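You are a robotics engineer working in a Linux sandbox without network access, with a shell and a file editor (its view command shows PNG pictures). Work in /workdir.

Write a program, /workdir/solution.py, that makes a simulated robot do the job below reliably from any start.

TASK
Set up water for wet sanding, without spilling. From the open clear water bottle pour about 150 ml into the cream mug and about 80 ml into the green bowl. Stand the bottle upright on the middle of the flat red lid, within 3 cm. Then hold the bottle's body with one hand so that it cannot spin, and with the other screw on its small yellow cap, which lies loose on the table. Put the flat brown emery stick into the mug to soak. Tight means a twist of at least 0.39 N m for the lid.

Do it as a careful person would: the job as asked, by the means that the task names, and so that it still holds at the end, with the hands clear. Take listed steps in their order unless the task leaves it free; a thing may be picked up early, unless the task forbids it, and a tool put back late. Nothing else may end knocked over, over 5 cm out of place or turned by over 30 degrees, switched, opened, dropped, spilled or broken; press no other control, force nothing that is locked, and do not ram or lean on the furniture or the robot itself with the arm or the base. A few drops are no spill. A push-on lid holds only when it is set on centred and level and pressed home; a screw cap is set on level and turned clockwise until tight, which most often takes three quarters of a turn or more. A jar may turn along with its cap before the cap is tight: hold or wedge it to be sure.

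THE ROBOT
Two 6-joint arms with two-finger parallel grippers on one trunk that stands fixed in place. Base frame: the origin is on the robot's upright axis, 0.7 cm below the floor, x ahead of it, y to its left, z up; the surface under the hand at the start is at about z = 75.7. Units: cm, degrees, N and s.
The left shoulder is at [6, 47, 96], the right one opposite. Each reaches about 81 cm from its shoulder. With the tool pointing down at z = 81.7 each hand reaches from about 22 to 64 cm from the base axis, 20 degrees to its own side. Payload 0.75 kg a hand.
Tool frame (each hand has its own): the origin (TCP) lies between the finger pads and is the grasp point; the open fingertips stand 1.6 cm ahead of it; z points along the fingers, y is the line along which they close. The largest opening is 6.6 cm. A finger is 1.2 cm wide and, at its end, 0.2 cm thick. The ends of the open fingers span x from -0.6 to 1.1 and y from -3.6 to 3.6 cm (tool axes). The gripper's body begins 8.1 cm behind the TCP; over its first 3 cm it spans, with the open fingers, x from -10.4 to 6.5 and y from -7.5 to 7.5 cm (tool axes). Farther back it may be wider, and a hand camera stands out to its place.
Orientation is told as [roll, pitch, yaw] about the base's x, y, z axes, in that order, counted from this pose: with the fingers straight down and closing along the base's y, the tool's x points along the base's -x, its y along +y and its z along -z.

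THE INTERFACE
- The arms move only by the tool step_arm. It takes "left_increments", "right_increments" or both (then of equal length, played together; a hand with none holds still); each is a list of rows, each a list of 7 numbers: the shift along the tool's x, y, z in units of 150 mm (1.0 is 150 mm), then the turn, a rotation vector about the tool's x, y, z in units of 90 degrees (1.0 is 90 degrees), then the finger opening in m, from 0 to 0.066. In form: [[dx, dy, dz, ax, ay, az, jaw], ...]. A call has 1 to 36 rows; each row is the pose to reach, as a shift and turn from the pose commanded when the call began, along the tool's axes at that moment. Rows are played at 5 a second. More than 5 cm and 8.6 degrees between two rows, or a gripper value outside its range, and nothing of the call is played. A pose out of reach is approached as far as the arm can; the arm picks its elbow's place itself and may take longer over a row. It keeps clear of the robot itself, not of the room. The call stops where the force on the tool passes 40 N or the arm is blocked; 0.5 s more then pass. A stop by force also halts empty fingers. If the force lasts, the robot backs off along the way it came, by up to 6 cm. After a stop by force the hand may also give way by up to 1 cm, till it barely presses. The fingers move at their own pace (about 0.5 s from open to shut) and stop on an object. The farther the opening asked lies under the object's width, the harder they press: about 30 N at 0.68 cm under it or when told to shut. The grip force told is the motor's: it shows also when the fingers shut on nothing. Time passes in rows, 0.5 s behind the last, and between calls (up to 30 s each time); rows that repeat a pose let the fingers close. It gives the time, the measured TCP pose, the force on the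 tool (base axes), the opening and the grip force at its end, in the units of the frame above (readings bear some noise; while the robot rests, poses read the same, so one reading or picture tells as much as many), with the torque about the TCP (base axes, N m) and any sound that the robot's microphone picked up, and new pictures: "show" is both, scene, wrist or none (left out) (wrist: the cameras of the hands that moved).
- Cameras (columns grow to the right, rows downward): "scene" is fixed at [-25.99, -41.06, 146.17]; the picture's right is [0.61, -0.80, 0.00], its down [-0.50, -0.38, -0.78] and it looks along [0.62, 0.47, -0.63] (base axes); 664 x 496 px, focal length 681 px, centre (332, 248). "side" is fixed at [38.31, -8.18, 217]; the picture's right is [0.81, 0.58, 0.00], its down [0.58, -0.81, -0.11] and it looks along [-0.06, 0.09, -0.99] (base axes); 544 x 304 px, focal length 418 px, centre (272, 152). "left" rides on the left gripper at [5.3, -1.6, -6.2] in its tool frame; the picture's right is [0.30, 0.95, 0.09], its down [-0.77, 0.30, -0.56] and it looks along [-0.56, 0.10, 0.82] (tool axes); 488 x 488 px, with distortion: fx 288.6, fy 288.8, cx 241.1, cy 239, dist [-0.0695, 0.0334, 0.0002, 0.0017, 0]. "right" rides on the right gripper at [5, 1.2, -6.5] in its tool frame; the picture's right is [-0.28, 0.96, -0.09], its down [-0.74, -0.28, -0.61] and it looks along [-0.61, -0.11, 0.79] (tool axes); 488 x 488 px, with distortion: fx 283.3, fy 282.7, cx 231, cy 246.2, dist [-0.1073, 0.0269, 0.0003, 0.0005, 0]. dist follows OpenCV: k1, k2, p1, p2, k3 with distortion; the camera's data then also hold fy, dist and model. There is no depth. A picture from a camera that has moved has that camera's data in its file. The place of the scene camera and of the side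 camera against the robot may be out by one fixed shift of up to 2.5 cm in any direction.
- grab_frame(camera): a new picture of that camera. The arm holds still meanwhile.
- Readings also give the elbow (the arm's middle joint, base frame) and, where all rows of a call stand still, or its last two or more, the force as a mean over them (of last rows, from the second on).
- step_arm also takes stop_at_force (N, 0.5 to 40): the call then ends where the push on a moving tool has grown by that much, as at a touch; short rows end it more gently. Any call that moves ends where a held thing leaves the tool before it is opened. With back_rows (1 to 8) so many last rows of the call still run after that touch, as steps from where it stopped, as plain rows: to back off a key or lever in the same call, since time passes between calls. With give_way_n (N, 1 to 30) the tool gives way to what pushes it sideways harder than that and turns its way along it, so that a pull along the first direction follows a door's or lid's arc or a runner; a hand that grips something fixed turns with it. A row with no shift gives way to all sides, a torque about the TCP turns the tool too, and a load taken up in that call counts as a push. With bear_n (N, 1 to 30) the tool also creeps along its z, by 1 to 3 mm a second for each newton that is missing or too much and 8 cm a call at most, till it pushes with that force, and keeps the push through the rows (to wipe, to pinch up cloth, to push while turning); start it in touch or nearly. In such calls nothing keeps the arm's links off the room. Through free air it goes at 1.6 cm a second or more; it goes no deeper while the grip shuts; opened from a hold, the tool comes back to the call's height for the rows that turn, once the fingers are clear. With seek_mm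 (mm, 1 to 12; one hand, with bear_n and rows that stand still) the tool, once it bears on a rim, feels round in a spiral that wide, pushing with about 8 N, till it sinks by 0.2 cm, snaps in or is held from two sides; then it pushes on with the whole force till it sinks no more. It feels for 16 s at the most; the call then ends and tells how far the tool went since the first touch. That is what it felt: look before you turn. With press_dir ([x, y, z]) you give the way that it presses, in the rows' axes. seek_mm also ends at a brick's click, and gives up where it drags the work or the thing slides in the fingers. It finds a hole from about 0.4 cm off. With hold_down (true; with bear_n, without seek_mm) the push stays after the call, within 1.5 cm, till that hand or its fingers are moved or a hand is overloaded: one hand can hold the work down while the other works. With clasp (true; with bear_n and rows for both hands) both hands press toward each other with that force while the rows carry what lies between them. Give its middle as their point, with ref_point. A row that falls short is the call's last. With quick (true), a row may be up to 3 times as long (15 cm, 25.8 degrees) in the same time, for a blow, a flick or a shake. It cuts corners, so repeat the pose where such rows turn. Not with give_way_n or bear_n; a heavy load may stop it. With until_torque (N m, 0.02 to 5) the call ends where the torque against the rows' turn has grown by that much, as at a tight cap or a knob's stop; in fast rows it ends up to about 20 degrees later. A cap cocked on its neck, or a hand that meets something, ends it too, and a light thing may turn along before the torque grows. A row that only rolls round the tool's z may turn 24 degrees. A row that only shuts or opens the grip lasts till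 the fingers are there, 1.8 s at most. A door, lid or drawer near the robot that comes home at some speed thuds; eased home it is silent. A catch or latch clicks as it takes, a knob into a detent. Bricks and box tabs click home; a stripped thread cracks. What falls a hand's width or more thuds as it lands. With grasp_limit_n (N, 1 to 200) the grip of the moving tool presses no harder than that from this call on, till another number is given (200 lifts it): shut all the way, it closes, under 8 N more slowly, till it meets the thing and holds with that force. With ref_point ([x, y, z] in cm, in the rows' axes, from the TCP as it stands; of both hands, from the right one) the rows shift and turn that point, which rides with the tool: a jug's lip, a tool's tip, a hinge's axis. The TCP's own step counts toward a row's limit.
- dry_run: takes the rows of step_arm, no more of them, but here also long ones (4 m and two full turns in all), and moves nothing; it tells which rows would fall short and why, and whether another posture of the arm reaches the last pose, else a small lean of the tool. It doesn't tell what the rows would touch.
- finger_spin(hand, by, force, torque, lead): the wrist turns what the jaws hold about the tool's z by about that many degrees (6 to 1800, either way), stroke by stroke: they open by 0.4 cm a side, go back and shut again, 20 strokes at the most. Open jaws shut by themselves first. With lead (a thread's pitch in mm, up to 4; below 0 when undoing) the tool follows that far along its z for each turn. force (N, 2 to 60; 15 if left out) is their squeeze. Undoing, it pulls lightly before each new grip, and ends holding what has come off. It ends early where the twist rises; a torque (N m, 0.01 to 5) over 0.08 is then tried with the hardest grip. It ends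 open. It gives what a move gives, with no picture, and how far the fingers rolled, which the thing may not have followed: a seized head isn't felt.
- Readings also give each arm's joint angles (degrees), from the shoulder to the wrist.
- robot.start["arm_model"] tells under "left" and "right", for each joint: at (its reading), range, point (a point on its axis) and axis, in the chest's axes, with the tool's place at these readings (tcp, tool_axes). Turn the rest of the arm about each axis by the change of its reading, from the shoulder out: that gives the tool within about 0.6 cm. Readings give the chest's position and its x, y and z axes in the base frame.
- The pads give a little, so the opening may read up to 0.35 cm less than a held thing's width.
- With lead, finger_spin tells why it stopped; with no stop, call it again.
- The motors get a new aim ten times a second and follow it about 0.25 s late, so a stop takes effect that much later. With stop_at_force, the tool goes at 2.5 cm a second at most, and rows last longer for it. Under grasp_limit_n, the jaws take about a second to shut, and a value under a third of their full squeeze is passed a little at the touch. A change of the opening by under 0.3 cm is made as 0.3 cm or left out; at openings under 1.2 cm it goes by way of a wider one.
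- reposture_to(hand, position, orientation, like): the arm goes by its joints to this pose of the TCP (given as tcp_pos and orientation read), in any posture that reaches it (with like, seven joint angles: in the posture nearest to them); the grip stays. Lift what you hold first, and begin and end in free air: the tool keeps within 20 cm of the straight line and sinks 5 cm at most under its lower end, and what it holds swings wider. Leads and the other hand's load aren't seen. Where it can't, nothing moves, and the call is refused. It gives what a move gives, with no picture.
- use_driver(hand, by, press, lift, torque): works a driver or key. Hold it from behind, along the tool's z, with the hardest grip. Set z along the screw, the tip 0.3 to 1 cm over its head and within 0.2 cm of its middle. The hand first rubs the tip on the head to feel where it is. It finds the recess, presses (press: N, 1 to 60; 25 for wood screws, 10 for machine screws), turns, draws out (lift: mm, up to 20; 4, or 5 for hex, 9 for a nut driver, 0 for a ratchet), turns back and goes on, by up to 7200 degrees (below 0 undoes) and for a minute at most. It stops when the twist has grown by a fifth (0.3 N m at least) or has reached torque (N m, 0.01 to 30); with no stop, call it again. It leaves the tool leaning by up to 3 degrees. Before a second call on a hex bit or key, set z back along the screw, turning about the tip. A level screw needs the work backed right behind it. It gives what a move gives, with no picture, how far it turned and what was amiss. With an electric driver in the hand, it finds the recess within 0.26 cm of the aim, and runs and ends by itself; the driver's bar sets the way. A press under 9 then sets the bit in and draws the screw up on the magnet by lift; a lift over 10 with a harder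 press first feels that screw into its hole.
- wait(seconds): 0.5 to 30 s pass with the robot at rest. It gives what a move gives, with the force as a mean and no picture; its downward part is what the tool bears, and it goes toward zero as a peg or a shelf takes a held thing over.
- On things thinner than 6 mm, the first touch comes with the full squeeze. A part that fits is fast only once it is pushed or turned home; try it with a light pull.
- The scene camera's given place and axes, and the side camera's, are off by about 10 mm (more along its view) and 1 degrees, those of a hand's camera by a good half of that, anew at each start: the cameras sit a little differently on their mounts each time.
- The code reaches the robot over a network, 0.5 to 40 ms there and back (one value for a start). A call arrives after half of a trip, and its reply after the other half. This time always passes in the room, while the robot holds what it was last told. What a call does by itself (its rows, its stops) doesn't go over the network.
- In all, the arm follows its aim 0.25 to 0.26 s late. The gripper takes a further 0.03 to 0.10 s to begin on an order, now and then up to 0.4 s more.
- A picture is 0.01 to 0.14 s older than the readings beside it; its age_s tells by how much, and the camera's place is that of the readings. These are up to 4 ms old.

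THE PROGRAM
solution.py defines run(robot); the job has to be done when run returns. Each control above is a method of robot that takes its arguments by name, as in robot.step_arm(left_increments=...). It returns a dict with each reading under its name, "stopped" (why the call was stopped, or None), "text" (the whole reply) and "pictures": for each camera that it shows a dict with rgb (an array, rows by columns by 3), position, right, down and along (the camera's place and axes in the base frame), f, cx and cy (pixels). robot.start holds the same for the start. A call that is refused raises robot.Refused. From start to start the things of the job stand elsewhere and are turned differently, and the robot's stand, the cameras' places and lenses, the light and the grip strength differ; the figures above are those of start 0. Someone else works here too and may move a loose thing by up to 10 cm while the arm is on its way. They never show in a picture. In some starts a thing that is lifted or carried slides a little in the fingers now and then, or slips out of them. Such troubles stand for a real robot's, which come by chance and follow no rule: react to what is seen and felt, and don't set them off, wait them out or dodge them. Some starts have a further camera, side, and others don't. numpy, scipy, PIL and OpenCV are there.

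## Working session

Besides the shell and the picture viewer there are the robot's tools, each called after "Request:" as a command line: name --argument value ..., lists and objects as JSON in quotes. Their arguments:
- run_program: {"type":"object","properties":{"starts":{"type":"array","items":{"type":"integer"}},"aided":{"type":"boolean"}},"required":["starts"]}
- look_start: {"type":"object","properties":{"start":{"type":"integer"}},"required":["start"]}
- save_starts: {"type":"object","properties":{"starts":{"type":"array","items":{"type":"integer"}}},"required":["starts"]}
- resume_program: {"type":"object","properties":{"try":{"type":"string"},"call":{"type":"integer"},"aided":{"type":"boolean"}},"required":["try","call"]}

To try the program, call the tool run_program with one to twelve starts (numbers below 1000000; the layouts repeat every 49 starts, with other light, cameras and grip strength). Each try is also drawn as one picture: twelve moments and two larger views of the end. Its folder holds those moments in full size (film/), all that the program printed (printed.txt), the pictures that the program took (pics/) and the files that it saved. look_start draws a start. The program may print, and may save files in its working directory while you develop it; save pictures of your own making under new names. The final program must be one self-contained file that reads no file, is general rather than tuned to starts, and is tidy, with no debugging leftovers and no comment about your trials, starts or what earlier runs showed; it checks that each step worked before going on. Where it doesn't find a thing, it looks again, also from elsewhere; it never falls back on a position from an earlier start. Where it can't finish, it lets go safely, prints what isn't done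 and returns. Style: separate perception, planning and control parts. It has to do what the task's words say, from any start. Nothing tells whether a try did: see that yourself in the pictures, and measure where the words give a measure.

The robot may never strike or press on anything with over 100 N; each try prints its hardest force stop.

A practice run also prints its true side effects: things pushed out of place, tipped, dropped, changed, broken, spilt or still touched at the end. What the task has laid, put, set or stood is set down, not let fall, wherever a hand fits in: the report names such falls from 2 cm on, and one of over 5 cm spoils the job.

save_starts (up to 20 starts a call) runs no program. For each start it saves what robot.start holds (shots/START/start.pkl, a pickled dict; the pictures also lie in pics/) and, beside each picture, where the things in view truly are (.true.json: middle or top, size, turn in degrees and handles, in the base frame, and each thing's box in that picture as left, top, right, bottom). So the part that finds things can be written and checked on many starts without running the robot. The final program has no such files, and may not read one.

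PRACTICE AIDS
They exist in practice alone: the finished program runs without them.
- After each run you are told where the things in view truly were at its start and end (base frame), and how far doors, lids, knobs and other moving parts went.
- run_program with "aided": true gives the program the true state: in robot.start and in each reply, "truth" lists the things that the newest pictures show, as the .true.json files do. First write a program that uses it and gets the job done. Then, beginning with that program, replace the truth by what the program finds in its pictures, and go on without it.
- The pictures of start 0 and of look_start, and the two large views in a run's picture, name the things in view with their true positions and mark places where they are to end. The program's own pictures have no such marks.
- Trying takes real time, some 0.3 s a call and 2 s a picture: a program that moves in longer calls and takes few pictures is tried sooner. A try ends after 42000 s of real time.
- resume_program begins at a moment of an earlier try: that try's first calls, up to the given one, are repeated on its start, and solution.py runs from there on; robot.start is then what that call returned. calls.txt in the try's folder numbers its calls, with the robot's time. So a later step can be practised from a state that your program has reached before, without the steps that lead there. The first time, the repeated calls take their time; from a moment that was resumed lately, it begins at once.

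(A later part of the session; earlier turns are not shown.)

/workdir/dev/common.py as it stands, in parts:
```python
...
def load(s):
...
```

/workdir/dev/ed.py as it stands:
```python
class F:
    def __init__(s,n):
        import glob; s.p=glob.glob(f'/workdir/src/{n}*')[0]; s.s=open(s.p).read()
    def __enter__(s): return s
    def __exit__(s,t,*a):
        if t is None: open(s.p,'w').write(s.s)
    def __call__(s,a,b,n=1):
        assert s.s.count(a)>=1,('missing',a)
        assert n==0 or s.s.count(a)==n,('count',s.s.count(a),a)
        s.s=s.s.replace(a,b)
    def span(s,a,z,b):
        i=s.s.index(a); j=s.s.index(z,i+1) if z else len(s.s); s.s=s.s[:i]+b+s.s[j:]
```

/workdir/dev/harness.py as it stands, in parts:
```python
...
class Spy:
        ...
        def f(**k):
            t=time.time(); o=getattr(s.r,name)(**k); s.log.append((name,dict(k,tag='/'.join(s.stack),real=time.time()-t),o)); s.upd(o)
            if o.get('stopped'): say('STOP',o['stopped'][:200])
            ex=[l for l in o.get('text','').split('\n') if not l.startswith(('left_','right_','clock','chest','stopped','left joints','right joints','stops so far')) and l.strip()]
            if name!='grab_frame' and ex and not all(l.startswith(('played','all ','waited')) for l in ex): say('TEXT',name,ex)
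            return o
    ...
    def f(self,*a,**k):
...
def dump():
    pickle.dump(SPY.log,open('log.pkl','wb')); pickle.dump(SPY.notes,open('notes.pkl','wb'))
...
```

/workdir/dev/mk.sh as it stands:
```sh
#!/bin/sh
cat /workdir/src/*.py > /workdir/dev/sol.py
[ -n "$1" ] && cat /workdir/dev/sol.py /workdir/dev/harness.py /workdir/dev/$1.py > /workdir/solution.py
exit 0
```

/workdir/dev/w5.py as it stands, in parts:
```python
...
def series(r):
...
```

```bash
cd /workdir; cat dev/mock.py; cat dev/w5.py dev/w6.py
```

```text
# a kinematic stand-in for the robot with flat-coloured pictures, to test the program's logic offline
import sys,warnings,os,io,contextlib,time; warnings.simplefilter('ignore')
os.environ['OPENBLAS_NUM_THREADS']='1'
import numpy as np,cv2
from common import load,mugc
from sol import INSIDES,volume_below,Kinematics,pose,turn,EZ,EX,EY,inv,norm,carry,circle,rounded_box,small_pose,read_joints,read_tool,Picture,Rotation,TOOL_DOWN,SHAPES,angle_between,heading,FINGER_EDGES
cv2.setNumThreads(1)
class Refused(Exception): pass
W={'bottle':5.7,'cap':3.0,'stick':1.7}
class Mock:
    Refused=Refused
    def __init__(s,n,trouble=0):
        st,tr,_=load(n); s.st=st; s.rng=np.random.default_rng(n+1000*trouble); s.trouble=trouble; s.clock=0; s.K={h:Kinematics(h,st) for h in('left','right')}
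        s.q={h:read_joints(st,h) for h in s.K}; s.qc=dict(s.q); s.cmd={h:s.K[h].forward(s.q[h]) for h in s.K}; s.jaw={h:6.6 for h in s.K}; s.held={}
        s.z=tr['bottle']['foot_top_z'][0]; tr.setdefault('cap',dict(centre=[40,-50],yaw=0))
        s.T={k:pose([*(mugc(t) if k=='mug' else t['centre'][:2]),s.z],turn(EZ,t['yaw']+180*(k=='stick'))) for k,t in tr.items()}
        s.P={c:Picture(c,d,st) for c,d in st['pictures'].items()}; s.M={c:(inv(read_tool(st,c)) if c in s.K else np.eye(4))@p.frame for c,p in s.P.items()}
        s.ml={'bottle':s.rng.uniform(270,410),'mug':0,'bowl':0,'spill':0}; s.twist=0; s.on=False; s.events=[]; s.npic=0
        s.start=dict(st,**s.reply(list(s.P)))
    def tool(s,h): return s.K[h].forward(s.q[h])
    def reply(s,cams=(),stopped=None,text=''):
        o=dict(clock=s.clock,stopped=stopped,text=text or stopped or '',pictures={c:s.render(c) for c in cams})
        for h in s.K:
            T=s.tool(h); o.update({h+'_tcp_pos':T[:3,3],h+'_orientation':Rotation.from_matrix(T[:3,:3]@TOOL_DOWN).as_euler('xyz',degrees=True),h+'_wrist_force':[0,0,0],h+'_torque':[0,0,0],h+'_opening':s.jaw[h],h+'_finger_force':15*(h in s.held),h+'_joint angles':np.insert(s.q[h],2,0).round(1)})
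        o['truth']=[dict(name={'cap':'lid'}.get(k,k),size=[3 if k=='cap' else 9],centre=T[:3,3]+(k=='mug')*1.9*T[:3,0],foot_top_z=[round(T[2,3],1)]*2,yaw=round(heading(T[:3,0])),tilt=round(angle_between(T[:3,2],EZ))) for k,T in s.T.items()]
        return o
    def render(s,c):
        s.npic+=1; p=s.P[c]; p.frame=(s.tool(c) if c in s.K else np.eye(4))@s.M[c]; im=np.full(np.multiply(p.rgb.shape,[3,3,1]),205,np.uint8); L=[]; eye=p.frame[:3,3]
        def add(T,pts,col,bias=0): L.append((norm(carry(T,[0,0,2])-eye)+bias,carry(T,pts),col))
        T=s.T; body=lambda n:SHAPES[n].points+SHAPES[n].lift*EZ
        add(T['lid'],body('lid'),(190,50,50),30); add(T['bowl'],body('bowl'),(70,160,90),10); add(T['cap'],body('cap'),(215,190,40),-4*(T['cap'][2,3]>s.z+5))
        add(T['mug'],body('mug'),(150,140,115)); add(T['mug'],circle(3.9,9.4),(215,205,180),-.001); add(T['mug'],circle(3.55,9.4),(100,92,75),-.002)
        for v,col,bias in(('mug',(85,85,90),-.003),('bowl',(95,125,100),9.99)):
            if s.ml[v]>8:
                I=INSIDES[v]; H=np.linspace(I[0,0],I[-1,0],30); h=np.interp(s.ml[v],[volume_below(v,x) for x in H],H); e=carry(inv(T[v]),eye); D=circle(np.interp(h,*I.T),h); D=D+(e-D)*(I[-1,0]-h)/(e[2]-h)
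                a,Q=cv2.intersectConvexConvex(np.float32(D[:,:2]),np.float32(circle(I[-1,1],0)[:,:2]))
                if a>.01 and e[2]>12: add(T[v],np.c_[Q[:,0],np.full(len(Q),I[-1,0])],col,bias)
        add(T['mug'],[[x,y,z] for x in(4.2,7.6) for y in(-.5,.5) for z in(3.5,8.4)],(190,180,150),.5)
        for (a,b),col in(((-8,1.5),(70,50,40)),((1.5,8),(160,120,80))): add(T['stick'],[[x,y,z] for x in(a,b) for y in(-.88,.88) for z in(0,.9)],col)
        B=T['bottle']; e=carry(inv(B),eye); a0=heading(e)
        for lo,hi,col in((6.05,6.6,(90,170,110)),(6.6,11.45,(200,200,200)),(11.45,12.1,(90,170,110))):
            half=np.degrees(np.arccos(min(2.9/norm(e[:2]),1))); A=np.linspace(-half,half,13)+a0
            for u,v in zip(A,A[1:]): add(B@pose(9*EZ),[turn(EZ,w)@[2.9,0,z-9] for w in(u,v) for z in(lo,hi)],col)
        add(B@pose(19*EZ),body('bottle')-19*EZ,(205,185,70))
        if c in s.K:
            for sg in(1,-1): add(s.tool(c),(np.vstack([FINGER_EDGES.reshape(-1,3),[[-2.4,.6,-4.5],[-2.4,2.5,-4]]])+EY*s.jaw[c]/2)*[1,sg,1],(30,30,30),-50 if s.held.get(c,[0])[0]!='cap' else 9)
        for _,P,col in sorted(L,key=lambda l:-l[0]):
            loc=carry(inv(p.frame),P)
            if (loc[:,2]>norm(loc[:,:2],axis=1)/1.9).mean()>.5: cv2.fillConvexPoly(im,cv2.convexHull(((p.project(P)*3+1)*16).astype(np.int32)),col,cv2.LINE_8,4)
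        F=p.frame; return dict(s.st['pictures'][c],rgb=cv2.GaussianBlur(cv2.resize(im,None,fx=1/3,fy=1/3,interpolation=cv2.INTER_AREA),(0,0),.5),position=F[:3,3],right=F[:3,0],down=F[:3,1],along=F[:3,2])
    def grab_frame(s,camera): s.clock+=.2; return s.reply([camera])
    def wait(s,seconds):
        for _ in range(int(seconds*5)): s.tick()
        return s.reply()
    def tick(s):
        s.clock+=.2; B=s.T['bottle']; t=angle_between(B[:3,2],EZ); over=s.ml['bottle']-np.interp(t,[60,70,76,80,86,92,96,100],[447,422,384,327,201,77,20,4])
        if over>0:
            lip=carry(B,[0,0,21.3]); v=next((v for v,r in(('mug',3),('bowl',5)) if norm((lip-s.T[v][:3,3])[:2])<r),'spill'); s.ml[v]+=over*.08; s.ml['bottle']-=over*.08
    def drop(s,h):
        n,_=s.held.pop(h); T=s.T[n]; mid=T[:3,3]; B=s.T['bottle']; z=s.z
        if n=='stick' and norm((carry(T,[-8,0,0])-s.T['mug'][:3,3])[:2])<3.3 and T[2,0]>.7: s.events.append('soak'); return
        if n=='bottle' and norm((mid-s.T['lid'][:3,3])[:2])<4: z+=2.3
        if n=='cap' and norm((mid-B[:3,3])[:2])<.35: z=B[2,3]+20.7; mid=np.r_[B[:2,3],mid[2]]; s.on=True
        if mid[2]-z>1.5: s.events.append(f'fall {n} {mid[2]-z:.0f}')
        s.T[n]=pose([*mid[:2],z],turn(EZ,heading(T[:3,0])))
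    def between(s,h):
        T=s.tool(h)
        for n,tip,lo,hi in(('cap',1.1,[-1,-1,-.1],[1,1,1.7]),('stick',1.1,[-8,-1,-.2],[8,1,1.4]),('bottle',0,[-1.5,-1.5,2],[1.5,1.5,15])):
            p=carry(inv(s.T[n])@T,[0,0,tip])
            if (p>lo).all() and (p<hi).all(): return n
    def step_arm(s,show=None,**k):
        for h in s.K:
            R=np.array(k.get(h+'_increments',[])); C=s.cmd[h]; prev=C
            if len(R)>36: raise Refused('rows')
            for r in R:
                T=C@small_pose(r[:6]*np.repeat([15,90],3)); D=inv(prev)@T; prev=T
                if norm(D[:3,3])>5 or np.degrees(Rotation.from_matrix(D[:3,:3]).magnitude())>(8.6 if r[:5].any() else 24) or not 0<=r[6]<=.066: raise Refused('long row')
            for r in R:
                s.cmd[h]=C@small_pose(r[:6]*np.repeat([15,90],3)); Q=[s.K[h].inverse(s.cmd[h],b) for b in(1,-1)]; q=min(Q,key=lambda q:np.abs(q-s.qc[h]).sum())
                if s.K[h].margin(q)<-2 or np.abs(q-s.qc[h]).max()>100:
                    if 'reach' not in s.events: s.events.append('reach')
                    if np.isnan(q).any(): continue
                s.qc[h]=q; f=np.array([.1,.9,.4,.1,.25,.1]); t=q+[0,.9+.7*(s.held.get(h,[0])[0]=='bottle'),.35,0,0,0]; s.q[h]=np.clip(s.q[h],t-f,t+f); j=r[6]*100
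                if h in s.held:
                    n,g=s.held[h]
                    if j>W[n]: s.drop(h)
                    else:
                        s.T[n]=s.tool(h)@g; T=s.T[n]
                        if n!='stick' and T[2,2]>.99:
                            d=norm((T-s.T['bottle'])[:2,3]); z=s.z+2.3*(norm((T-s.T['lid'])[:2,3])<4)+(n=='cap')*(20.7 if d<.22 else 21.25 if d<2.5 else 0)
                            if T[2,3]<z:
                                t=s.tool(h); t[2,3]+=z-T[2,3]; s.q[h]=s.K[h].inverse(t,np.sign(q[4])); T[2,3]=z
                        if s.trouble and s.z+3<T[2,3]<s.z+6 and T[2,2]>.9 and s.rng.random()<.1 and not any(e.startswith('slip '+n) for e in s.events):
                            s.events.append('slip '+n)
                            if n=='bottle': s.held[h]=(n,g@pose(-2*EZ))
                            else: s.drop(h); s.jaw[h]=0; s.cmd[h]=s.tool(h); return s.reply(stopped='the held thing left the tool; the commanded pose is now the measured one')
                if h not in s.held:
                    n=s.between(h); s.jaw[h]=j
                    if n and j<W[n] and s.on and n!='stick':
                        s.jaw[h]=W[n]
                        if n=='cap' and 'until_torque' in k:
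                            s.twist+=R[0,5]*90
                            if s.twist>260:
                                if 'tight' not in s.events: s.events.append('tight' if 5.7 in s.jaw.values() else 'unheld')
                                s.cmd[h]=s.tool(h); return s.reply(stopped='the torque grew by the amount asked; the commanded pose is now the measured one')
                    elif n and j<W[n]: s.held[h]=(n,inv(s.tool(h))@s.T[n]); s.jaw[h]=W[n]
                s.tick()
                if s.trouble and s.clock>40 and s.rng.random()<.004:
                    n=s.rng.choice(list(s.T)); T=s.T[n]@pose([*s.rng.uniform(-7,7,2),0],turn(EZ,s.rng.uniform(-30,30)))
                    if T[2,3]<s.z+.1 and T[0,3]>25 and all(norm((T-U)[:2,3])>12 for m,U in s.T.items() if m!=n) and all(norm((s.T[n]-U)[:2,3])>5 for m,U in s.T.items() if m!=n) and all(norm((s.tool(a)-s.T[n])[:3,3])>22 for a in s.K): s.T[n]=T; s.events.append(f'moved {n}@{s.clock:.0f}')
        s.tick(); s.tick(); return s.reply([h for h in s.K if h+'_increments' in k] if show=='wrist' else [])
    def finger_spin(s,hand,by,**k):
        s.clock+=8; s.jaw[hand]=3.8; text=f'rolled {by} degrees'
        if s.between(hand)=='cap':
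            s.twist+=abs(by)
            if s.twist>300: s.events.append('tight' if s.held else 'unheld'); text='the twist reached 0.55 N m'
        return s.reply(text=text)
def once(n,trouble=0):
    import runpy
    os.makedirs(f'/tmp/m/{n}',exist_ok=True); os.chdir(f'/tmp/m/{n}'); R=Mock(n,trouble); t=time.time(); G=runpy.run_path(SRC); G['run'].__globals__['dump']=lambda:0
    with open('printed.txt','w') as f, contextlib.redirect_stdout(f): G['run'](R)
    txt=open('printed.txt').read().strip(' .\n').split('\n'); bad=[(l[:28]+l[l.rfind("("):] if l[0]=="N" else l[:130]) for l in txt if l.startswith(('Not done','<run_path>')) or 'Error' in l[:25]]
    if os.environ.get('Q') and not bad and R.events[-1:]==['soak'] and set(R.events)<={'soak','tight'} and R.ml['spill']<1 and abs(R.ml['mug']-150)<12 and abs(R.ml['bowl']-80)<8 and 'RAISED' not in ''.join(txt): return f"{n}:{R.clock:.0f}/{R.ml['mug']:.0f}/{R.ml['bowl']:.0f}"
    return f"{n} sim {R.clock:.0f} cpu {time.time()-t:.0f} pics {R.npic} ml {R.ml['mug']:.0f}/{R.ml['bowl']:.0f}/{R.ml['spill']:.0f} lid {norm((R.T['bottle']-R.T['lid'])[:2,3]):.1f} {','.join(R.events)} {bad or ''}"
SRC='/workdir/solution.py'
if __name__=='__main__':
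    import shutil; from multiprocessing import Pool; from functools import partial
    SRC=f'/tmp/sol_{os.getpid()}.py'; shutil.copy('/workdir/solution.py',SRC)
    with Pool(2,maxtasksperchild=1) as P:
        for r in P.imap(partial(once,trouble=int(sys.argv[2]) if len(sys.argv)>2 else 0),eval(sys.argv[1])): print(r if len(r)<19 else '\n'+r+'\n',end=' ',flush=True)
from w1 import *
inv=np.linalg.inv
def series(r):
    L=runlog(r); N=dict(pickle.load(open(rundir(r)+'/notes.pkl','rb'))); out=[]
    for v in ('mug','bowl'):
        idx=[i for i,(n,k,o) in enumerate(L) if n=='grab_frame' and k['tag'] in('pour:'+v,f'pour:{v}/tip')]
        if not idx: continue
        j=max(i for i in N if i<idx[0]); note=N[j]; h=L[idx[0]][1]['camera']; W=world_of(r,note); o=next(k for k,g in note['grips'].items() if g[0]); rows=[]; P=[]
        for i in [j]+idx:
            p=S.Picture(h,L[i][2]['pictures'][h],state(L,i),note['cloths'][h]); p.frame=note['frames'][h]; p.i=i; P.append(p)
            B=W.tool(o,S.read_joints(state(L,i),o))@inv(note['grips'][o][1]); t=truth(L[i][2]).get('bottle',{}).get('tilt',np.nan)
            rows.append([L[i][2].get('clock',state(L,i)['clock']),S.angle_between(B[:3,2],S.EZ),t,0])
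        G=S.Gauge(v,W.foot(v),P[0],0); R=np.array(rows); R[:,3]=[G.read(p) for p in P]; m=R[:,1]>75; R[:,1]+=np.nanmean((R[:,2]-R[:,1])[m]); out.append((v,R,P,G,W.foot(v)))
    return sorted(out,key=lambda a:a[1][0,0])
if __name__=='__main__':
    runs=('18_58','18_64','18_95','18_51'); D={r:[a[:2] for a in series(r)] for r in runs}; pickle.dump(D,open('/tmp/ser.pkl','wb'))
    for v,R in D['18_64']: print(v,R[-24:,:2].T.round(1))
from common import *
D=pickle.load(open('/tmp/ser.pkl','rb')); runs=list(D)
Vb=lambda t:np.interp(t,[60,70,74,76,78,80,82,84,86,88,90,92,94,96,98,100,104],[447,422,400,384,360,327,287,245,201,158,118,77,44,20,9,4,0])
def sim(R,V,k,s,d):
    out=[0]; q=0
    for a,b in zip(R,R[1:]):
        dt=b[0]-a[0]; n=int(dt/.05)+1
        for t in (np.arange(n)+.5)/n*dt:
            th=np.interp(t,[.25,.5,.7],[a[1],a[1]-5,a[1]-10]) if b[1]<a[1]-9 else np.interp(t,[.25,dt-.45],[a[1],b[1]])
            q+=k*max(V-q-s*Vb(th-d),0)**1.5*dt/n
        out.append(q)
    return np.array(out)
def res(x,show=False):
    o=[]
    for i,r in enumerate(runs):
        V=x[6+i]
        for v,R in D[r]:
            q=sim(R,V,x[0],x[1],x[5]); V-=q[-1]; m=R[:,3]>36; y=R[:,3]+x[2] if v=='mug' else (R[:,3]-80)*x[3]+80+x[4]; o+=list(((y-q)*np.where(R[:,1]<70,2,1))[m])
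            if show: print(r,v,(y-q)[m].round().astype(int),'model',q[-1].round(),'read',R[-1,3].round())
    return np.array(o)
s=least_squares(res,np.r_[.08,1,0,1,0,0,[280]*len(runs)],loss='soft_l1',f_scale=4,x_scale='jac'); print('k,scale,mugoff,bowlscale,bowloff,dtilt',s.x); res(s.x,1)
```

```bash
cd /workdir/dev; python3 - <<EOF
import pickle,numpy as np
D=pickle.load(open('/tmp/ser.pkl','rb'))
for r,S in D.items():
    for v,R in S:
        m=np.argmax(R[:,3]>0)-2
        print(r,v,'dt',np.median(np.diff(R[:,0])).round(2),' '.join(f'{a:.1f}:{b:.0f}' for _,a,_,b in R[m:]))
EOF
python3 w6.py
```

```text
k,scale,mugoff,bowlscale,bowloff,dtilt [  0.04   0.95   0.05   1.22  18.21   1.53 307.76 282.96 318.57 332.65 332.3  323.26 348.28]
18_58 bowl [ 2 -4 -6 -1  1 -1  0 -2  3] model 98.0 read 83.0
18_58 mug [ 1  5  5 -4  3  4 -4  9  4  1  8  3 11  3] model 138.0 read 141.0
18_64 mug [ 0 -4 -4 -3  4  0  1  2 -5  2  2  3 10 -4  0  0 -1 -1  1  0 -1  1  1  0 -1 -1 -2  2  0  0 -3  6  7 -1 -1  1  0  1  0  1 -1  0  1  0 -1 -1 -1  0  6  6  7 -1  1 -1  2  3 -5] model 146.0 read 141.0
18_64 bowl [ 3  1  1  1  0  2 -2 -3 -5 -6 -3 -1  3] model 99.0 read 83.0
18_95 bowl [ 9  3  0 -3 -3 -3 -3  1] model 94.0 read 78.0
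18_95 mug [  8   1   1  -6   1  -8  -3   0  -2  -6   2  -8   3 -10   0  -3] model 145.0 read 142.0
18_51 bowl [ 1  0  0  1 -2 -6 -4  3] model 99.0 read 83.0
18_51 mug [-3 -5 -7  6 -4 -7  0  2  2  3  7 -3 -4  4 -3] model 146.0 read 144.0
17_52 mug [] model 22.0 read 27.0
17_52 bowl [ 1 -1 -2  2] model 104.0 read 86.0
17_62 mug [] model 27.0 read 10.0
17_62 bowl [0 0] model 72.0 read 59.0
17_77 mug [] model 27.0 read 15.0
17_77 bowl [ 2  1 -4] model 85.0 read 66.0Traceback (most recent call last):
  File "<stdin>", line 6, in <module>
  File "<stdin>", line 6, in <genexpr>
ValueError: too many values to unpack (expected 4)
/workdir/dev/w6.py:10: RuntimeWarning: overflow encountered in scalar power
  q+=k*max(V-q-s*Vb(th-d),0)**1.5*dt/n
```

```bash
cd /workdir/dev; python3 - <<EOF
import pickle,numpy as np
D=pickle.load(open('/tmp/ser.pkl','rb'))
for r,S in D.items():
    if r[:2]!='18': continue
    for v,R in S:
        m=np.argmax(R[:,3]>0)-2
        print(r,v,'dt',np.median(np.diff(R[:,0])).round(2),' '.join(f'{x[1]:.1f}:{x[3]:.0f}' for x in R[m:]))
EOF
cat /workdir/src/20_pictures.py
```

```text
18_58 bowl dt 0.9 83.6:0 84.5:0 84.9:21 85.1:28 85.9:33 85.9:41 86.8:43 86.9:49 87.4:59 87.4:66 87.4:70 87.9:74 87.9:78 57.9:83
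18_58 mug dt 0.9 86.7:0 86.8:0 87.4:4 87.6:8 88.4:0 88.7:15 89.4:22 89.9:33 90.2:30 90.8:45 91.3:57 91.5:65 92.1:65 92.5:80 93.2:90 93.2:91 93.9:111 94.4:115 95.0:121 95.0:134 95.1:135 95.1:148 51.5:141
18_64 mug dt 1.0 82.9:0 83.0:0 83.6:8 84.2:6 84.3:3 84.8:11 85.4:10 85.7:9 86.0:32 86.9:37 87.0:41 87.6:49 88.1:59 88.4:75 89.1:80 89.1:90 90.0:100 90.6:104 90.7:119 91.0:127 91.1:134 91.1:147 51.7:134 87.0:138 87.0:138 87.2:137 87.7:137 87.8:139 87.8:138 87.8:137 87.8:139 88.6:139 88.7:138 88.9:137 89.0:137 89.2:135 89.2:140 89.5:138 90.1:138 90.1:135 90.1:145 90.4:147 50.9:139 86.9:139 86.9:141 86.9:140 87.3:141 87.8:140 87.8:141 88.0:139 88.3:140 88.6:141 88.6:140 88.7:139 88.8:139 89.4:139 89.4:140 89.5:146 89.9:146 89.9:147 90.1:139 90.1:141 90.8:140 90.8:145 91.1:148 50.9:141
18_64 bowl dt 1.0 92.3:0 92.4:0 93.1:24 93.4:26 94.0:27 94.2:37 94.8:41 95.2:46 95.9:53 95.9:57 96.2:63 96.6:63 96.6:66 96.7:68 97.1:70 97.1:74 97.5:79 57.4:83
18_95 bowl dt 1.0 82.9:0 83.1:0 83.8:24 83.9:27 84.6:31 85.1:38 85.5:41 86.1:46 86.5:50 87.1:59 87.4:66 87.4:73 57.0:78
18_95 mug dt 1.0 86.0:0 86.7:0 87.4:10 87.5:0 88.2:10 89.1:11 89.2:40 89.6:40 90.0:48 90.8:50 91.3:67 91.7:67 92.1:81 92.4:92 93.0:99 93.3:104 93.6:119 93.9:116 94.4:134 94.4:127 95.0:144 52.2:142
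18_51 bowl dt 1.0 81.4:0 82.0:0 82.2:8 83.0:0 83.3:26 83.7:29 84.2:29 84.7:32 85.1:43 85.6:50 86.2:57 86.2:65 86.3:68 86.7:70 86.8:76 57.2:83
18_51 mug dt 1.0 85.6:0 86.2:0 86.3:28 86.9:10 87.3:6 87.7:13 88.2:12 88.8:18 89.5:34 89.7:46 90.3:52 90.3:58 91.1:80 91.3:77 92.2:84 92.1:99 92.7:109 92.9:116 93.6:125 93.6:137 93.6:132 94.0:137 94.1:149 52.0:144
# ---------------------------------------------------------------- perception: single pictures

FINGER_EDGES = np.array([[[1.535, 1.731, -2.0], [0.787, 0.216, 1.6]],
                         [[0.45, 0.0, 1.646], [-0.45, 0.0, 1.646]],
                         [[-0.228, 0.0, 1.6], [-1.501, 0.345, -2.0]]])
FINGER_CORNERS = np.array([[0.8, 0.22, 1.65], [0.8, 0, 1.65], [-0.6, 0, 1.65],
                           [-2.6, 0.6, -5], [-2.6, 3, -4], [1.6, 1.9, -2.4]])

# Each tint is 1 on its thing and 0 around it; r, g and b are logarithms, counted from the cloth's colour.
TINTS = {
    "red": lambda r, g, b: ramp(r - g, 0, 0.8) * ramp(g - b, 0.5, 0.3),
    "green": lambda r, g, b: ramp(g - np.maximum(r, b - 0.05), 0, 0.3),
    "yellow": lambda r, g, b: ramp(g - b, 0, 0.8) * ramp(r - g, -0.25, -0.1),
    "pale yellow": lambda r, g, b: ramp(g - b, 0, 0.4) * ramp(r - g, -0.25, -0.1),
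    "cream": lambda r, g, b: ramp(g - b, 0, 0.15),
    "shaded cream": lambda r, g, b: ramp(g - b, 0, 0.12) * (0.6 + 1.2 * ramp(g, 0.3, -0.9)),
    "tan": lambda r, g, b: ramp(r - b, 0.1, 0.45) * ramp(g - b, 0.05, 0.25),
    "brown": lambda r, g, b: 2 * ramp(b + 2 * (b - g), -0.2, -2),
    "print": lambda r, g, b: ramp(g - np.minimum(r, b), 0.05, 0.3),
    "black": lambda r, g, b: ramp(g, 0, -1.6),
}


class Picture:
    """A picture with its lens and the best known pose of its camera."""

    def __init__(self, source, data, readings, cloth=None):
        self.source, self.rgb = source, np.ascontiguousarray(data["rgb"], np.uint8)
        self.size = np.array(self.rgb.shape[1::-1])
        self.focal = np.array([data["f"], data.get("fy", data["f"])])
        self.centre = np.array([data["cx"], data["cy"]])
        self.distortion = np.array(data.get("dist", np.zeros(5)), float)
        axes = np.array([data["right"], data["down"], data["along"]]).T
        self.frame = pose(data["position"], Rotation.from_matrix(axes).as_matrix())
        self.hidden = np.zeros(self.rgb.shape[:2], np.uint8)
        self.joints = read_joints(readings, source) if source in MIRROR else np.zeros(6)
        self.jaw = readings.get(source + "_opening")
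        self.cloth = self.bright_colour()
        if cloth is not None:
            self.cloth = cloth * self.cloth.mean() / cloth.mean()
        self.tints = {}

    def bright_colour(self):
        pixels = self.rgb[::2, ::2].reshape(-1, 3)
        dimmest = pixels.min(axis=1)
        bright = pixels[dimmest >= np.percentile(dimmest, 75)]
        unclipped = bright[bright.max(axis=1) < 250]
        return np.median(unclipped if len(unclipped) > 800 else bright, axis=0) + 1

    def logarithms(self):
        smooth = cv2.GaussianBlur(self.rgb.astype(np.float32), (0, 0), 0.7)
        return np.moveaxis(np.log(smooth / np.float32(self.cloth) + 0.08), 2, 0)

    def tint(self, colour):
        if colour not in self.tints:
            self.tints[colour] = TINTS[colour](*self.logarithms())
        return self.tints[colour]

    def project(self, points):
        """Pixels of points; those far outside the view are kept just off the picture."""
        local = (points - self.frame[:3, 3]) @ self.frame[:3, :3]
        depth = np.maximum(local[..., 2], norm(local[..., :2], axis=-1) / 1.9 + 1e-6)
        x, y = local[..., 0] / depth, local[..., 1] / depth
        k1, k2, p1, p2, k3 = self.distortion
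        r = x * x + y * y
        gain = 1 + r * (k1 + r * (k2 + r * k3))
        bent = [x * gain + 2 * p1 * x * y + p2 * (r + 2 * x * x), y * gain + 2 * p2 * x * y + p1 * (r + 2 * y * y)]
        return np.stack(bent, axis=-1) * self.focal + self.centre

    def on_plane(self, pixels, height):
        """Where the rays of the pixels meet a level plane; very far off if they do not."""
        lens = np.array([[self.focal[0], 0, self.centre[0]], [0, self.focal[1], self.centre[1]], [0, 0, 1]])
        flat = cv2.undistortPoints(np.asarray(pixels, float).reshape(-1, 1, 2), lens, self.distortion)[:, 0]
        rays = np.c_[flat, np.ones(len(flat))] @ self.frame[:3, :3].T
        length = (height - self.frame[2, 3]) / (rays[:, 2:] + 1e-9)
        return self.frame[:3, 3] + rays * np.where(length > 0, length, 1e4)

    def scale(self, point):
        """Pixels per centimetre at a point."""
        return self.focal[0] / norm(point - self.frame[:3, 3])

    def pixels_for(self, length, frame):
        return int(np.clip(length * self.scale(frame[:3, 3]), 4, 36))

    def shows(self, pixels):
        inside = ((pixels >= 3) & (pixels < self.size - 3)).all(axis=-1)
        column, row = np.moveaxis(np.clip(pixels, 0, self.size - 1).astype(int), -1, 0)
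        return inside & (self.hidden[row, column] == 0)

    def hide(self, points, border=4):
        corners = cv2.convexHull(self.project(points).astype(np.int32))
        cv2.fillConvexPoly(self.hidden, corners, 1)
        cv2.polylines(self.hidden, [corners], True, 1, 2 * border)


def read_joints(readings, side):
    return np.delete(np.array(readings[side + "_joint angles"], float), 2)


def read_tool(readings, side):
    axes = Rotation.from_euler("xyz", readings[side + "_orientation"], degrees=True).as_matrix()
    return pose(readings[side + "_tcp_pos"], axes @ TOOL_DOWN)


def sample(image, pixels):
    column, row = np.moveaxis(pixels.astype(np.float32), -1, 0)
    return cv2.remap(image, column, row, cv2.INTER_LINEAR, borderMode=cv2.BORDER_REPLICATE).astype(float)


def slopes(image, pixels, normals, reach, blur):
    """How fast an image changes on short lines through the pixels, scaled to the height of a step."""
    steps = np.arange(-reach - 2, reach + 2.1, 0.5)
    values = sample(image, pixels[:, None] + steps[:, None] * normals[:, None])
    return steps[4:-4], ndimage.gaussian_filter1d(values, 2 * blur, axis=1, order=1)[:, 4:-4] * 5 * blur


def peaks(steps, values):
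    k = np.clip(values.argmax(axis=1), 1, len(steps) - 2)
    before, top, after = (values[np.arange(len(k)), k + i] for i in (-1, 0, 1))
    part = (before - after) / (2 * np.minimum(before - 2 * top + after, -1e-9))
    return steps[k] + np.clip(part, -1, 1) * (steps[1] - steps[0]), top


def silhouette(picture, frame, body, count):
    """Points on the outline of a convex body, and the outward directions there in the picture."""
    pixels = picture.project(carry(frame, body))
    first = cv2.convexHull(pixels.astype(np.float32), returnPoints=False)[:, 0]
    second = np.roll(first, -1)
    sides = pixels[second] - pixels[first]
    lengths = norm(sides, axis=1) + 1e-9
    ends = np.cumsum(lengths)
    along = (np.arange(count) + 0.5) / count * ends[-1]
    k = np.searchsorted(ends, along)
    part = ((ends[k] - along) / lengths[k])[:, None]
    return body[first[k]] * part + body[second[k]] * (1 - part), sides[k, ::-1] * [1, -1] / lengths[k, None]


class Shape:
    """The convex part of a thing that is traced in pictures, with its origin `lift` over the thing's foot.

    Of a hollow thing only the near side is traced, and its `mouth` if it has one.
    """

    def __init__(self, colour, layers, long=False, hollow=False, mouth=None, seed=None, handle=None):
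        points = np.vstack(layers)
        self.lift = (points[:, 2].min() + points[:, 2].max()) / 2
        self.points, self.mouth, self.handle = (
            None if part is None else np.array(part) - self.lift * EZ for part in (points, mouth, handle))
        self.colour, self.seed, self.long, self.hollow = colour, seed or colour, long, hollow
        self.spread = np.array([5, 5, 1, 2, 2, 20 if long else 0.01])

    def outline(self, picture, frame):
        points, normals = silhouette(picture, frame, self.points, 48)
        if self.hollow:
            toward = unit(carry(inv(frame), picture.frame[:3, 3]) - points)
            near = (unit(points * [1, 1, 0]) * toward).sum(axis=1) > -0.25
            points, normals = points[near], normals[near]
        if self.mouth is None:
            return points, normals
        return map(np.vstack, zip((points, normals), silhouette(picture, frame, self.mouth, 40)))


class Fingers:
    """The edges of the fingers, in the tool's frame, as their own hand's camera sees them."""

    colour, long, spread = "black", False, np.array([0.5, 0.5, 0.5, 0.7, 0.7, 0.7])

    def __init__(self, jaw):
        points = np.vstack([np.linspace(a, b, n + 2)[1:-1] for (a, b), n in zip(FINGER_EDGES, (20, 8, 20))])
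        ways = np.repeat(FINGER_EDGES[:, 1] - FINGER_EDGES[:, 0], (20, 8, 20), axis=0)
        points = points + EY * jaw / 2
        self.points, self.ways = np.vstack([points, points * [1, -1, 1]]), np.vstack([ways, ways * [-1, 1, -1]])

    def outline(self, picture, frame):
        here, there = picture.project(carry(frame, np.stack([self.points, self.points + self.ways * 1e-3])))
        return self.points, unit(there - here)[:, ::-1] * [-1, 1]


SHAPES = {
    "lid": Shape("red", [rounded_box(8.45, 2.3, 0.3, 0.1), rounded_box(8.5, 4.8, 3.1, 1.0),
                         rounded_box(8.47, 4.87, 3.0, 2.5)], long=True),
    "bowl": Shape("green", [circle(3.65, 0.3), circle(6.18, 3.7), circle(6.18, 4.15)]),
    "mug": Shape("shaded cream", [circle(3.8, 0.2), circle(3.9, 9.4)], hollow=True, mouth=circle(3.55, 9.4),
                 seed="cream", handle=[[4.8, 0, 8.0], [6.0, 0, 7.9], [7.0, 0, 6.7], [7.1, 0, 5.4], [6.4, 0, 3.9]]),
    "cap": Shape("yellow", [circle(1.5, 0.05), circle(1.5, 1.15), circle(1.38, 1.3)]),
    "bottle": Shape("pale yellow", [circle(1.6, 19.65), circle(1.6, 20.05)], hollow=True),
    "stick": Shape("brown", [rounded_box(8.0, 0.88, 0.02, z) for z in (0.0, 0.9)], long=True, seed="tan",
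                   handle=[[x, 0, 0.9] for x in range(2, 8)]),
}
CAPPED_BOTTLE = Shape("yellow", [circle(1.6, 19.65), circle(1.5, CAP_SEAT + 1.15), circle(1.38, CAP_SEAT + 1.3)],
                      hollow=True)


class Sighting:
    """A shape fitted to the edges of one picture, starting from a guess of its pose."""

    def __init__(self, picture, shape, guess, reach):
        self.picture, self.shape, self.frame = picture, shape, guess
        self.fit = self.cover = 0.0
        self.slide(reach)
        anchor = self.frame
        for step in [step for step in (20, 12, 8, 5) if step < 0.8 * reach] + [4, 3, 2, 2]:
            if not self.refine(step, anchor):
                self.fit = self.cover = 0.0
                break
        self.in_camera = inv(picture.frame) @ self.frame

    @property
    def place(self):
        """The pose in the base frame, by what is now known of the camera."""
        return self.picture.frame @ self.in_camera

    @property
    def good(self):
        return self.fit > 0.45 and self.cover > 0.3

    def distance(self, point):
        """How far off a point lies; the line of sight, which one picture tells poorly, counts less."""
        middle = self.in_camera[:3, 3]
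        offset = carry(inv(self.picture.frame), point) - middle
        return norm(offset - 0.6 * (offset @ unit(middle)) * unit(middle))

    def edges(self, reach):
        points, normals = self.shape.outline(self.picture, self.frame)
        pixels = self.picture.project(carry(self.frame, points))
        steps, rises = slopes(self.picture.tint(self.shape.colour), pixels, normals, reach, 1.2)
        return points, normals, pixels, steps, -rises

    def slide(self, reach):
        """Shift the guess across the view to where its outline meets the most edges."""
        _, normals, pixels, steps, drops = self.edges(reach)
        drops = ndimage.maximum_filter1d(np.clip(drops, 0, 0.6), 1 + int(reach) // 3, axis=1)
        grid = np.arange(-int(reach), int(reach) + 1)
        shifts = np.stack(np.meshgrid(grid, grid), axis=-1).reshape(-1, 2)
        shifts = shifts[norm(shifts, axis=1) <= reach]
        k = np.clip(np.round((shifts @ normals.T - steps[0]) * 2).astype(int), 0, len(steps) - 1)
        votes = (drops[np.arange(len(drops)), k] * self.picture.shows(pixels + shifts[:, None])).sum(axis=1)
        best = shifts[np.argmax(votes * (1 - 0.15 * norm(shifts, axis=1) / reach))]
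        camera = self.picture.frame
        depth = (self.frame[:3, 3] - camera[:3, 3]) @ camera[:3, 2]
        self.frame = shifted(self.frame, camera[:3, :2] @ (best / self.picture.focal) * depth)

    def refine(self, reach, anchor):
        points, normals, pixels, steps, drops = self.edges(reach)
        offsets, strength = peaks(steps, drops * (1 - 0.3 * (steps / reach) ** 2))
        found = pixels + offsets[:, None] * normals
        steps, changes = slopes(self.picture.rgb, found, normals, 2, 0.6)
        found = found + peaks(steps, norm(changes, axis=2))[0][:, None] * normals
        shown = self.picture.shows(found)
        valid = shown & (strength > 0.15)
        if valid.sum() < 8:
            return False
        for _ in range(2):
            nudged = self.frame @ small_pose(np.vstack([np.zeros(6), np.eye(6) * 1e-3]))
            gaps = ((self.picture.project(carry(nudged, points)) - found) * normals).sum(axis=-1)
            weights = np.sqrt(valid / (1 + (gaps[0] / (0.25 * reach)) ** 2))
            self.equations = np.c_[(gaps[1:] - gaps[0]).T * 1e3, gaps[0]] * weights[:, None]
            prior = np.c_[np.eye(6), small_vector(inv(anchor) @ self.frame)] * (reach / self.shape.spread)[:, None]
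            both = np.vstack([self.equations, prior])
            change = -np.linalg.lstsq(both[:, :6], both[:, 6], rcond=None)[0]
            self.frame = self.frame @ small_pose(change)
            self.equations[:, 6] += self.equations[:, :6] @ change
        matched = (valid & (np.abs(gaps[0]) < 0.8 + 0.025 * self.picture.scale(self.frame[:3, 3]))).sum()
        self.fit, self.cover = matched / shown.sum(), matched / len(points)
        return True

    def constraint(self, floor):
        """Six linear equations in the shape's offset from this fit, which trust it no further than `floor`."""
        rows = np.linalg.qr(self.equations, mode="r")[:6]
        blur = rows[:, :6] * floor
        return np.linalg.solve(np.linalg.cholesky(np.eye(6) + blur @ blur.T), rows)


def blobs(picture, shape, height, level):
    """Middle, long direction and relative size of each patch of the shape's colour, laid out at its height."""
    mask = ((picture.tint(shape.seed) > level) & (picture.hidden == 0)).astype(np.uint8)
    mask = cv2.morphologyEx(mask, cv2.MORPH_CLOSE, np.ones((3, 3), np.uint8))
    for contour in cv2.findContours(mask, cv2.RETR_LIST, cv2.CHAIN_APPROX_SIMPLE)[0]:
        hull = cv2.convexHull(contour)
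        moments = cv2.moments(hull)
        if moments["m00"] < 20 or cv2.contourArea(contour, True) > 0:
            continue
        middle = picture.on_plane([moments["m10"] / moments["m00"], moments["m01"] / moments["m00"]], height)[0]
        if middle[0] > 12 and np.hypot(middle[0], max(abs(middle[1]) - 45, 0)) < 90:
            rim = picture.on_plane(hull[:, 0], height)[:, :2]
            _, (length, width), yaw = cv2.minAreaRect(rim.astype(np.float32))
            frame = pose(middle, turn(EZ, (yaw if length > width else yaw + 90) if shape.long else 0.0))
            whole = cv2.convexHull(picture.project(carry(frame, shape.points)).astype(np.float32))
            yield frame, moments["m00"] / max(cv2.contourArea(whole), 1)


def search(picture, name, height, around, within):
    """Sightings at every place around a point where the picture may show the thing."""
    shape, guesses = SHAPES[name], []
    for level in (0.6, 0.25) if shape.hollow else (0.55,):
        for frame, size in blobs(picture, shape, height + shape.lift, level):
            if (0.15 if name == "stick" else 0.3) < size < 3 and norm(frame[:2, 3] - around[:2]) < within:
                for along in (-4, 0, 4) if name == "stick" else (0,):
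                    guess = frame @ pose(EX * along)
                    if all(norm(guess[:3] - other[:3]) > 0.7 for other in guesses):
                        guesses.append(guess)
    found = [Sighting(picture, shape, guess, picture.pixels_for(2, guess)) for guess in guesses[:30]]
    return [sighting for sighting in found if sighting.good]


def arc(radius, height, half_angle, count):
    return turn(EZ, np.linspace(-half_angle, half_angle, count)) @ [-radius, 0, height]


# Points on the label's two green borders and on the neck ring, then points just beside them.
BOTTLE_MARKS = np.vstack([arc(2.9, 6.15, 55, 14), arc(2.9, 11.55, 55, 22), arc(1.6, 19.85, 95, 14),
                          arc(2.9, 5.95, 55, 14), arc(2.9, 11.33, 55, 22), arc(1.95, 19.85, 95, 14)])


def bottle_in_hand(picture, expected):
    """The frame of the bottle, which may have slid or tipped between the fingers, and how clearly it shows."""
    def frames(changes):
        return expected @ pose(10 * EZ) @ small_pose(changes) @ pose(-10 * EZ)

    def votes(changes):
        pixels = picture.project(carry(frames(changes), BOTTLE_MARKS))
        on, beside = np.split(np.where(picture.shows(pixels), sample(picture.tint("print"), pixels), np.nan), 2, axis=1)
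        return np.nan_to_num(on - beside).mean(axis=1) - changes**2 @ [0.04, 0.1, 0.002, 0.002, 0.0004, 0]

    changes = np.column_stack(combinations(np.arange(-1.2, 1.3, 0.3), 0, np.arange(-4, 3, 0.12), 0, np.arange(-12, 13, 1.5), 0))
    nudges = np.column_stack(combinations(*[[-1, 0, 1]] * 5, 0)) * [0.2, 0.1, 0.1, 1, 1, 0]
    for size in (1, 1, 0.6, 0.6, 0.3, 0.3, 0.15, 0):
        changes = changes[votes(changes).argmax()] + size * nudges
    return frames(changes[0]), votes(changes[:1])[0]


def seen_in_hand(picture, name, expected):
    """The frame at the foot of a held thing as its hand's camera shows it, or None."""
    if name == "bottle":
        frame, clearness = bottle_in_hand(picture, expected)
        return frame if clearness > 0.2 else None
    shape = SHAPES[name]
    sighting = Sighting(picture, shape, expected @ pose(shape.lift * EZ), 24)
    picture.hide(carry(sighting.frame, shape.points), 3)
    return sighting.frame @ pose(-shape.lift * EZ) if sighting.good else None


def shows_cap(picture, bottle):
    """Whether the top of the bottle's neck is yellow all over."""
    pixels = picture.project(carry(bottle, circle(0.7, CAP_SEAT + 1.3)))
    return sample(picture.tint("yellow"), pixels[None]).mean() > 0.6


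def shows_stick(pictures, mug):
    """Whether some spot over the mug has the colour of bare wood in all the pictures."""
    spots = mug + np.column_stack(combinations(*[np.arange(-6, 6.1, 0.2)] * 2, 12.5))
    return np.min([sample(p.tint("tan"), p.project(spots)[None]) for p in pictures], axis=0).max() > 0.3
```

```bash
cd /workdir/dev; cat w1.py | head -40; python3 - <<EOF
from ed import F
with F('05') as f:
    f('[[0.4, 2.7], [0.7, 3.2], [2.0, 4.0], [3.9, 5.05]]','[[0.35, 3.4], [0.5, 3.6], [1.5, 3.9], [2.5, 4.2], [3.9, 5.05]]')
EOF
sh mk.sh; python3 - <<EOF
from w5 import *
D={}
for r in ('18_58','18_64','18_95','18_51'):
    D[r]=[a[:2] for a in series(r)]
    for v,R in D[r]:
        if v=='bowl':
            m=np.argmax(R[:,3]>0)-2
            print(r,v,' '.join(f'{x[1]:.1f}:{x[3]:.0f}' for x in R[m:]))
pickle.dump(D,open('/tmp/ser.pkl','wb'))
EOF
python3 w6.py 2>/dev/null
```

```text
from common import *
import sol as S, pickle
def pours(run):
    L=runlog(run); N=dict(pickle.load(open(rundir(run)+'/notes.pkl','rb')))
    out={}
    for v in ('mug','bowl'):
        idx=[i for i,(n,k,o) in enumerate(L) if n=='grab_frame' and k['tag']=='pour:'+v]
        if not idx: continue
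        side=L[idx[0]][1]['camera']
        allidx=[i for i,(n,k,o) in enumerate(L) if n=='grab_frame' and k['tag'] in ('pour:'+v,f'pour:{v}/glance:{v}') and k['camera']==side]
        note=N[max(i for i in N if i<idx[0])]
        P=[]
        for i in allidx:
            p=S.Picture(side,L[i][2]['pictures'][side],state(L,i),note['cloths'][side]); p.frame=note['frames'][side]; p.i=i; p.clock=state(L,i)['clock']; p.state=state(L,i); P.append(p)
        w=note['places'][v]
        out[v]=(P,np.array([w[0],w[1],note['table']+w[2]]),note)
    return out
def crop(p,foot,v,size=240):
    c=foot+[0,0,{'mug':7,'bowl':3}[v]]; u=p.project(c); r=p.scale(c)*{'mug':6,'bowl':7.5}[v]
    M=np.array([[size/2/r,0,size/2-u[0]*size/2/r],[0,size/2/r,size/2-u[1]*size/2/r]])
    return cv2.warpAffine(p.rgb,M,(size,size),flags=cv2.INTER_CUBIC),M
if __name__=='__main__':
  for v in ('mug','bowl'):
    ims=[]
    for r in ('17_52','17_62','17_68','17_77'):
        P,foot,note=pours(r)[v]
        d=P[0].frame[:3,3]-foot-[0,0,{'mug':9.5,'bowl':4.2}[v]]; print(r,v,len(P),np.linalg.norm(d),np.degrees(np.arcsin(d[2]/np.linalg.norm(d))))
        for k in (1,-10,-7,-5,-3,-1): ims.append(lab(crop(P[k],foot,v)[0],f'{r} {k}'))
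    sheet(ims,6,f'/tmp/w_{v}.png')
def world_of(run,note):
    st=runlog(run)[0][2]
    W=S.World({h:S.Kinematics(h,st) for h in S.MIRROR}); W.errors=note['errors']; W.table[0,0]=note['table']
    for n,w in note['places'].items(): W.put(n,*w)
    W.handles=note['handles']; return W
def noted(r,pred):
    L=runlog(r); N=dict(pickle.load(open(rundir(r)+'/notes.pkl','rb'))); out=[]
    for j,note in N.items():
        for h,F in note['frames'].items():
            I=[i for i in range(max(j-3,1),j+1) if L[i][0]=='grab_frame' and L[i][1]['camera']==h]
            if I and note['cloths'] and pred(L[I[-1]][1]['tag'],h):
18_58 bowl 83.6:0 84.5:0 84.9:14 85.1:26 85.9:34 85.9:42 86.8:48 86.9:56 87.4:70 87.4:79 87.4:82 87.9:88 87.9:92 57.9:97
18_64 bowl 92.3:0 92.4:0 93.1:17 93.4:22 94.0:24 94.2:38 94.8:43 95.2:49 95.9:61 95.9:67 96.2:76 96.6:76 96.6:79 96.7:82 97.1:84 97.1:88 97.5:93 57.4:98
18_95 bowl 82.9:0 83.1:0 83.8:27 83.9:22 84.6:27 85.1:38 85.5:45 86.1:53 86.5:56 87.1:70 87.4:77 87.4:85 57.0:92
18_51 bowl 82.2:0 83.0:0 83.3:22 83.7:28 84.2:30 84.7:31 85.1:49 85.6:53 86.2:67 86.2:76 86.3:80 86.7:82 86.8:92 57.2:97
k,scale,mugoff,bowlscale,bowloff,dtilt [  0.04   0.95   0.37   0.95   5.91   1.96 316.06 289.71 326.94 340.45]
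18_58 bowl [ 0 -4 -5  0  2  0  0 -2  1] model 100.0 read 97.0
18_58 mug [ 1  5  5 -4  3  4 -4  9  4  0  7  2 10  2] model 140.0 read 141.0
18_64 mug [ 0 -4 -4 -3  4 -1  1  2 -6  2  2  2 10 -4  0  0 -2 -2  1  0 -2  1  1  0 -2 -2 -3  2  0 -1 -3  6  7 -1 -1  2  0  2  0  2 -1  0  2  0 -1 -1 -1  0  6  6  7 -1  1 -1  2  3 -4] model 146.0 read 141.0
18_64 bowl [ 3  1 -1  2  1  4 -1 -2 -3 -5 -4 -2  2] model 102.0 read 98.0
18_95 bowl [ 5  3  2 -4 -1 -3 -4  1] model 96.0 read 92.0
18_95 mug [  9   2   2  -6   1  -8  -3   0  -2  -6   2  -8   3 -10   0  -3] model 146.0 read 142.0
18_51 bowl [ 2 -3  1  1 -1 -5 -2  2] model 100.0 read 97.0
18_51 mug [-2 -5 -7  6 -4 -7  0  2  2  3  7 -3 -3  4 -3] model 147.0 read 144.0
```

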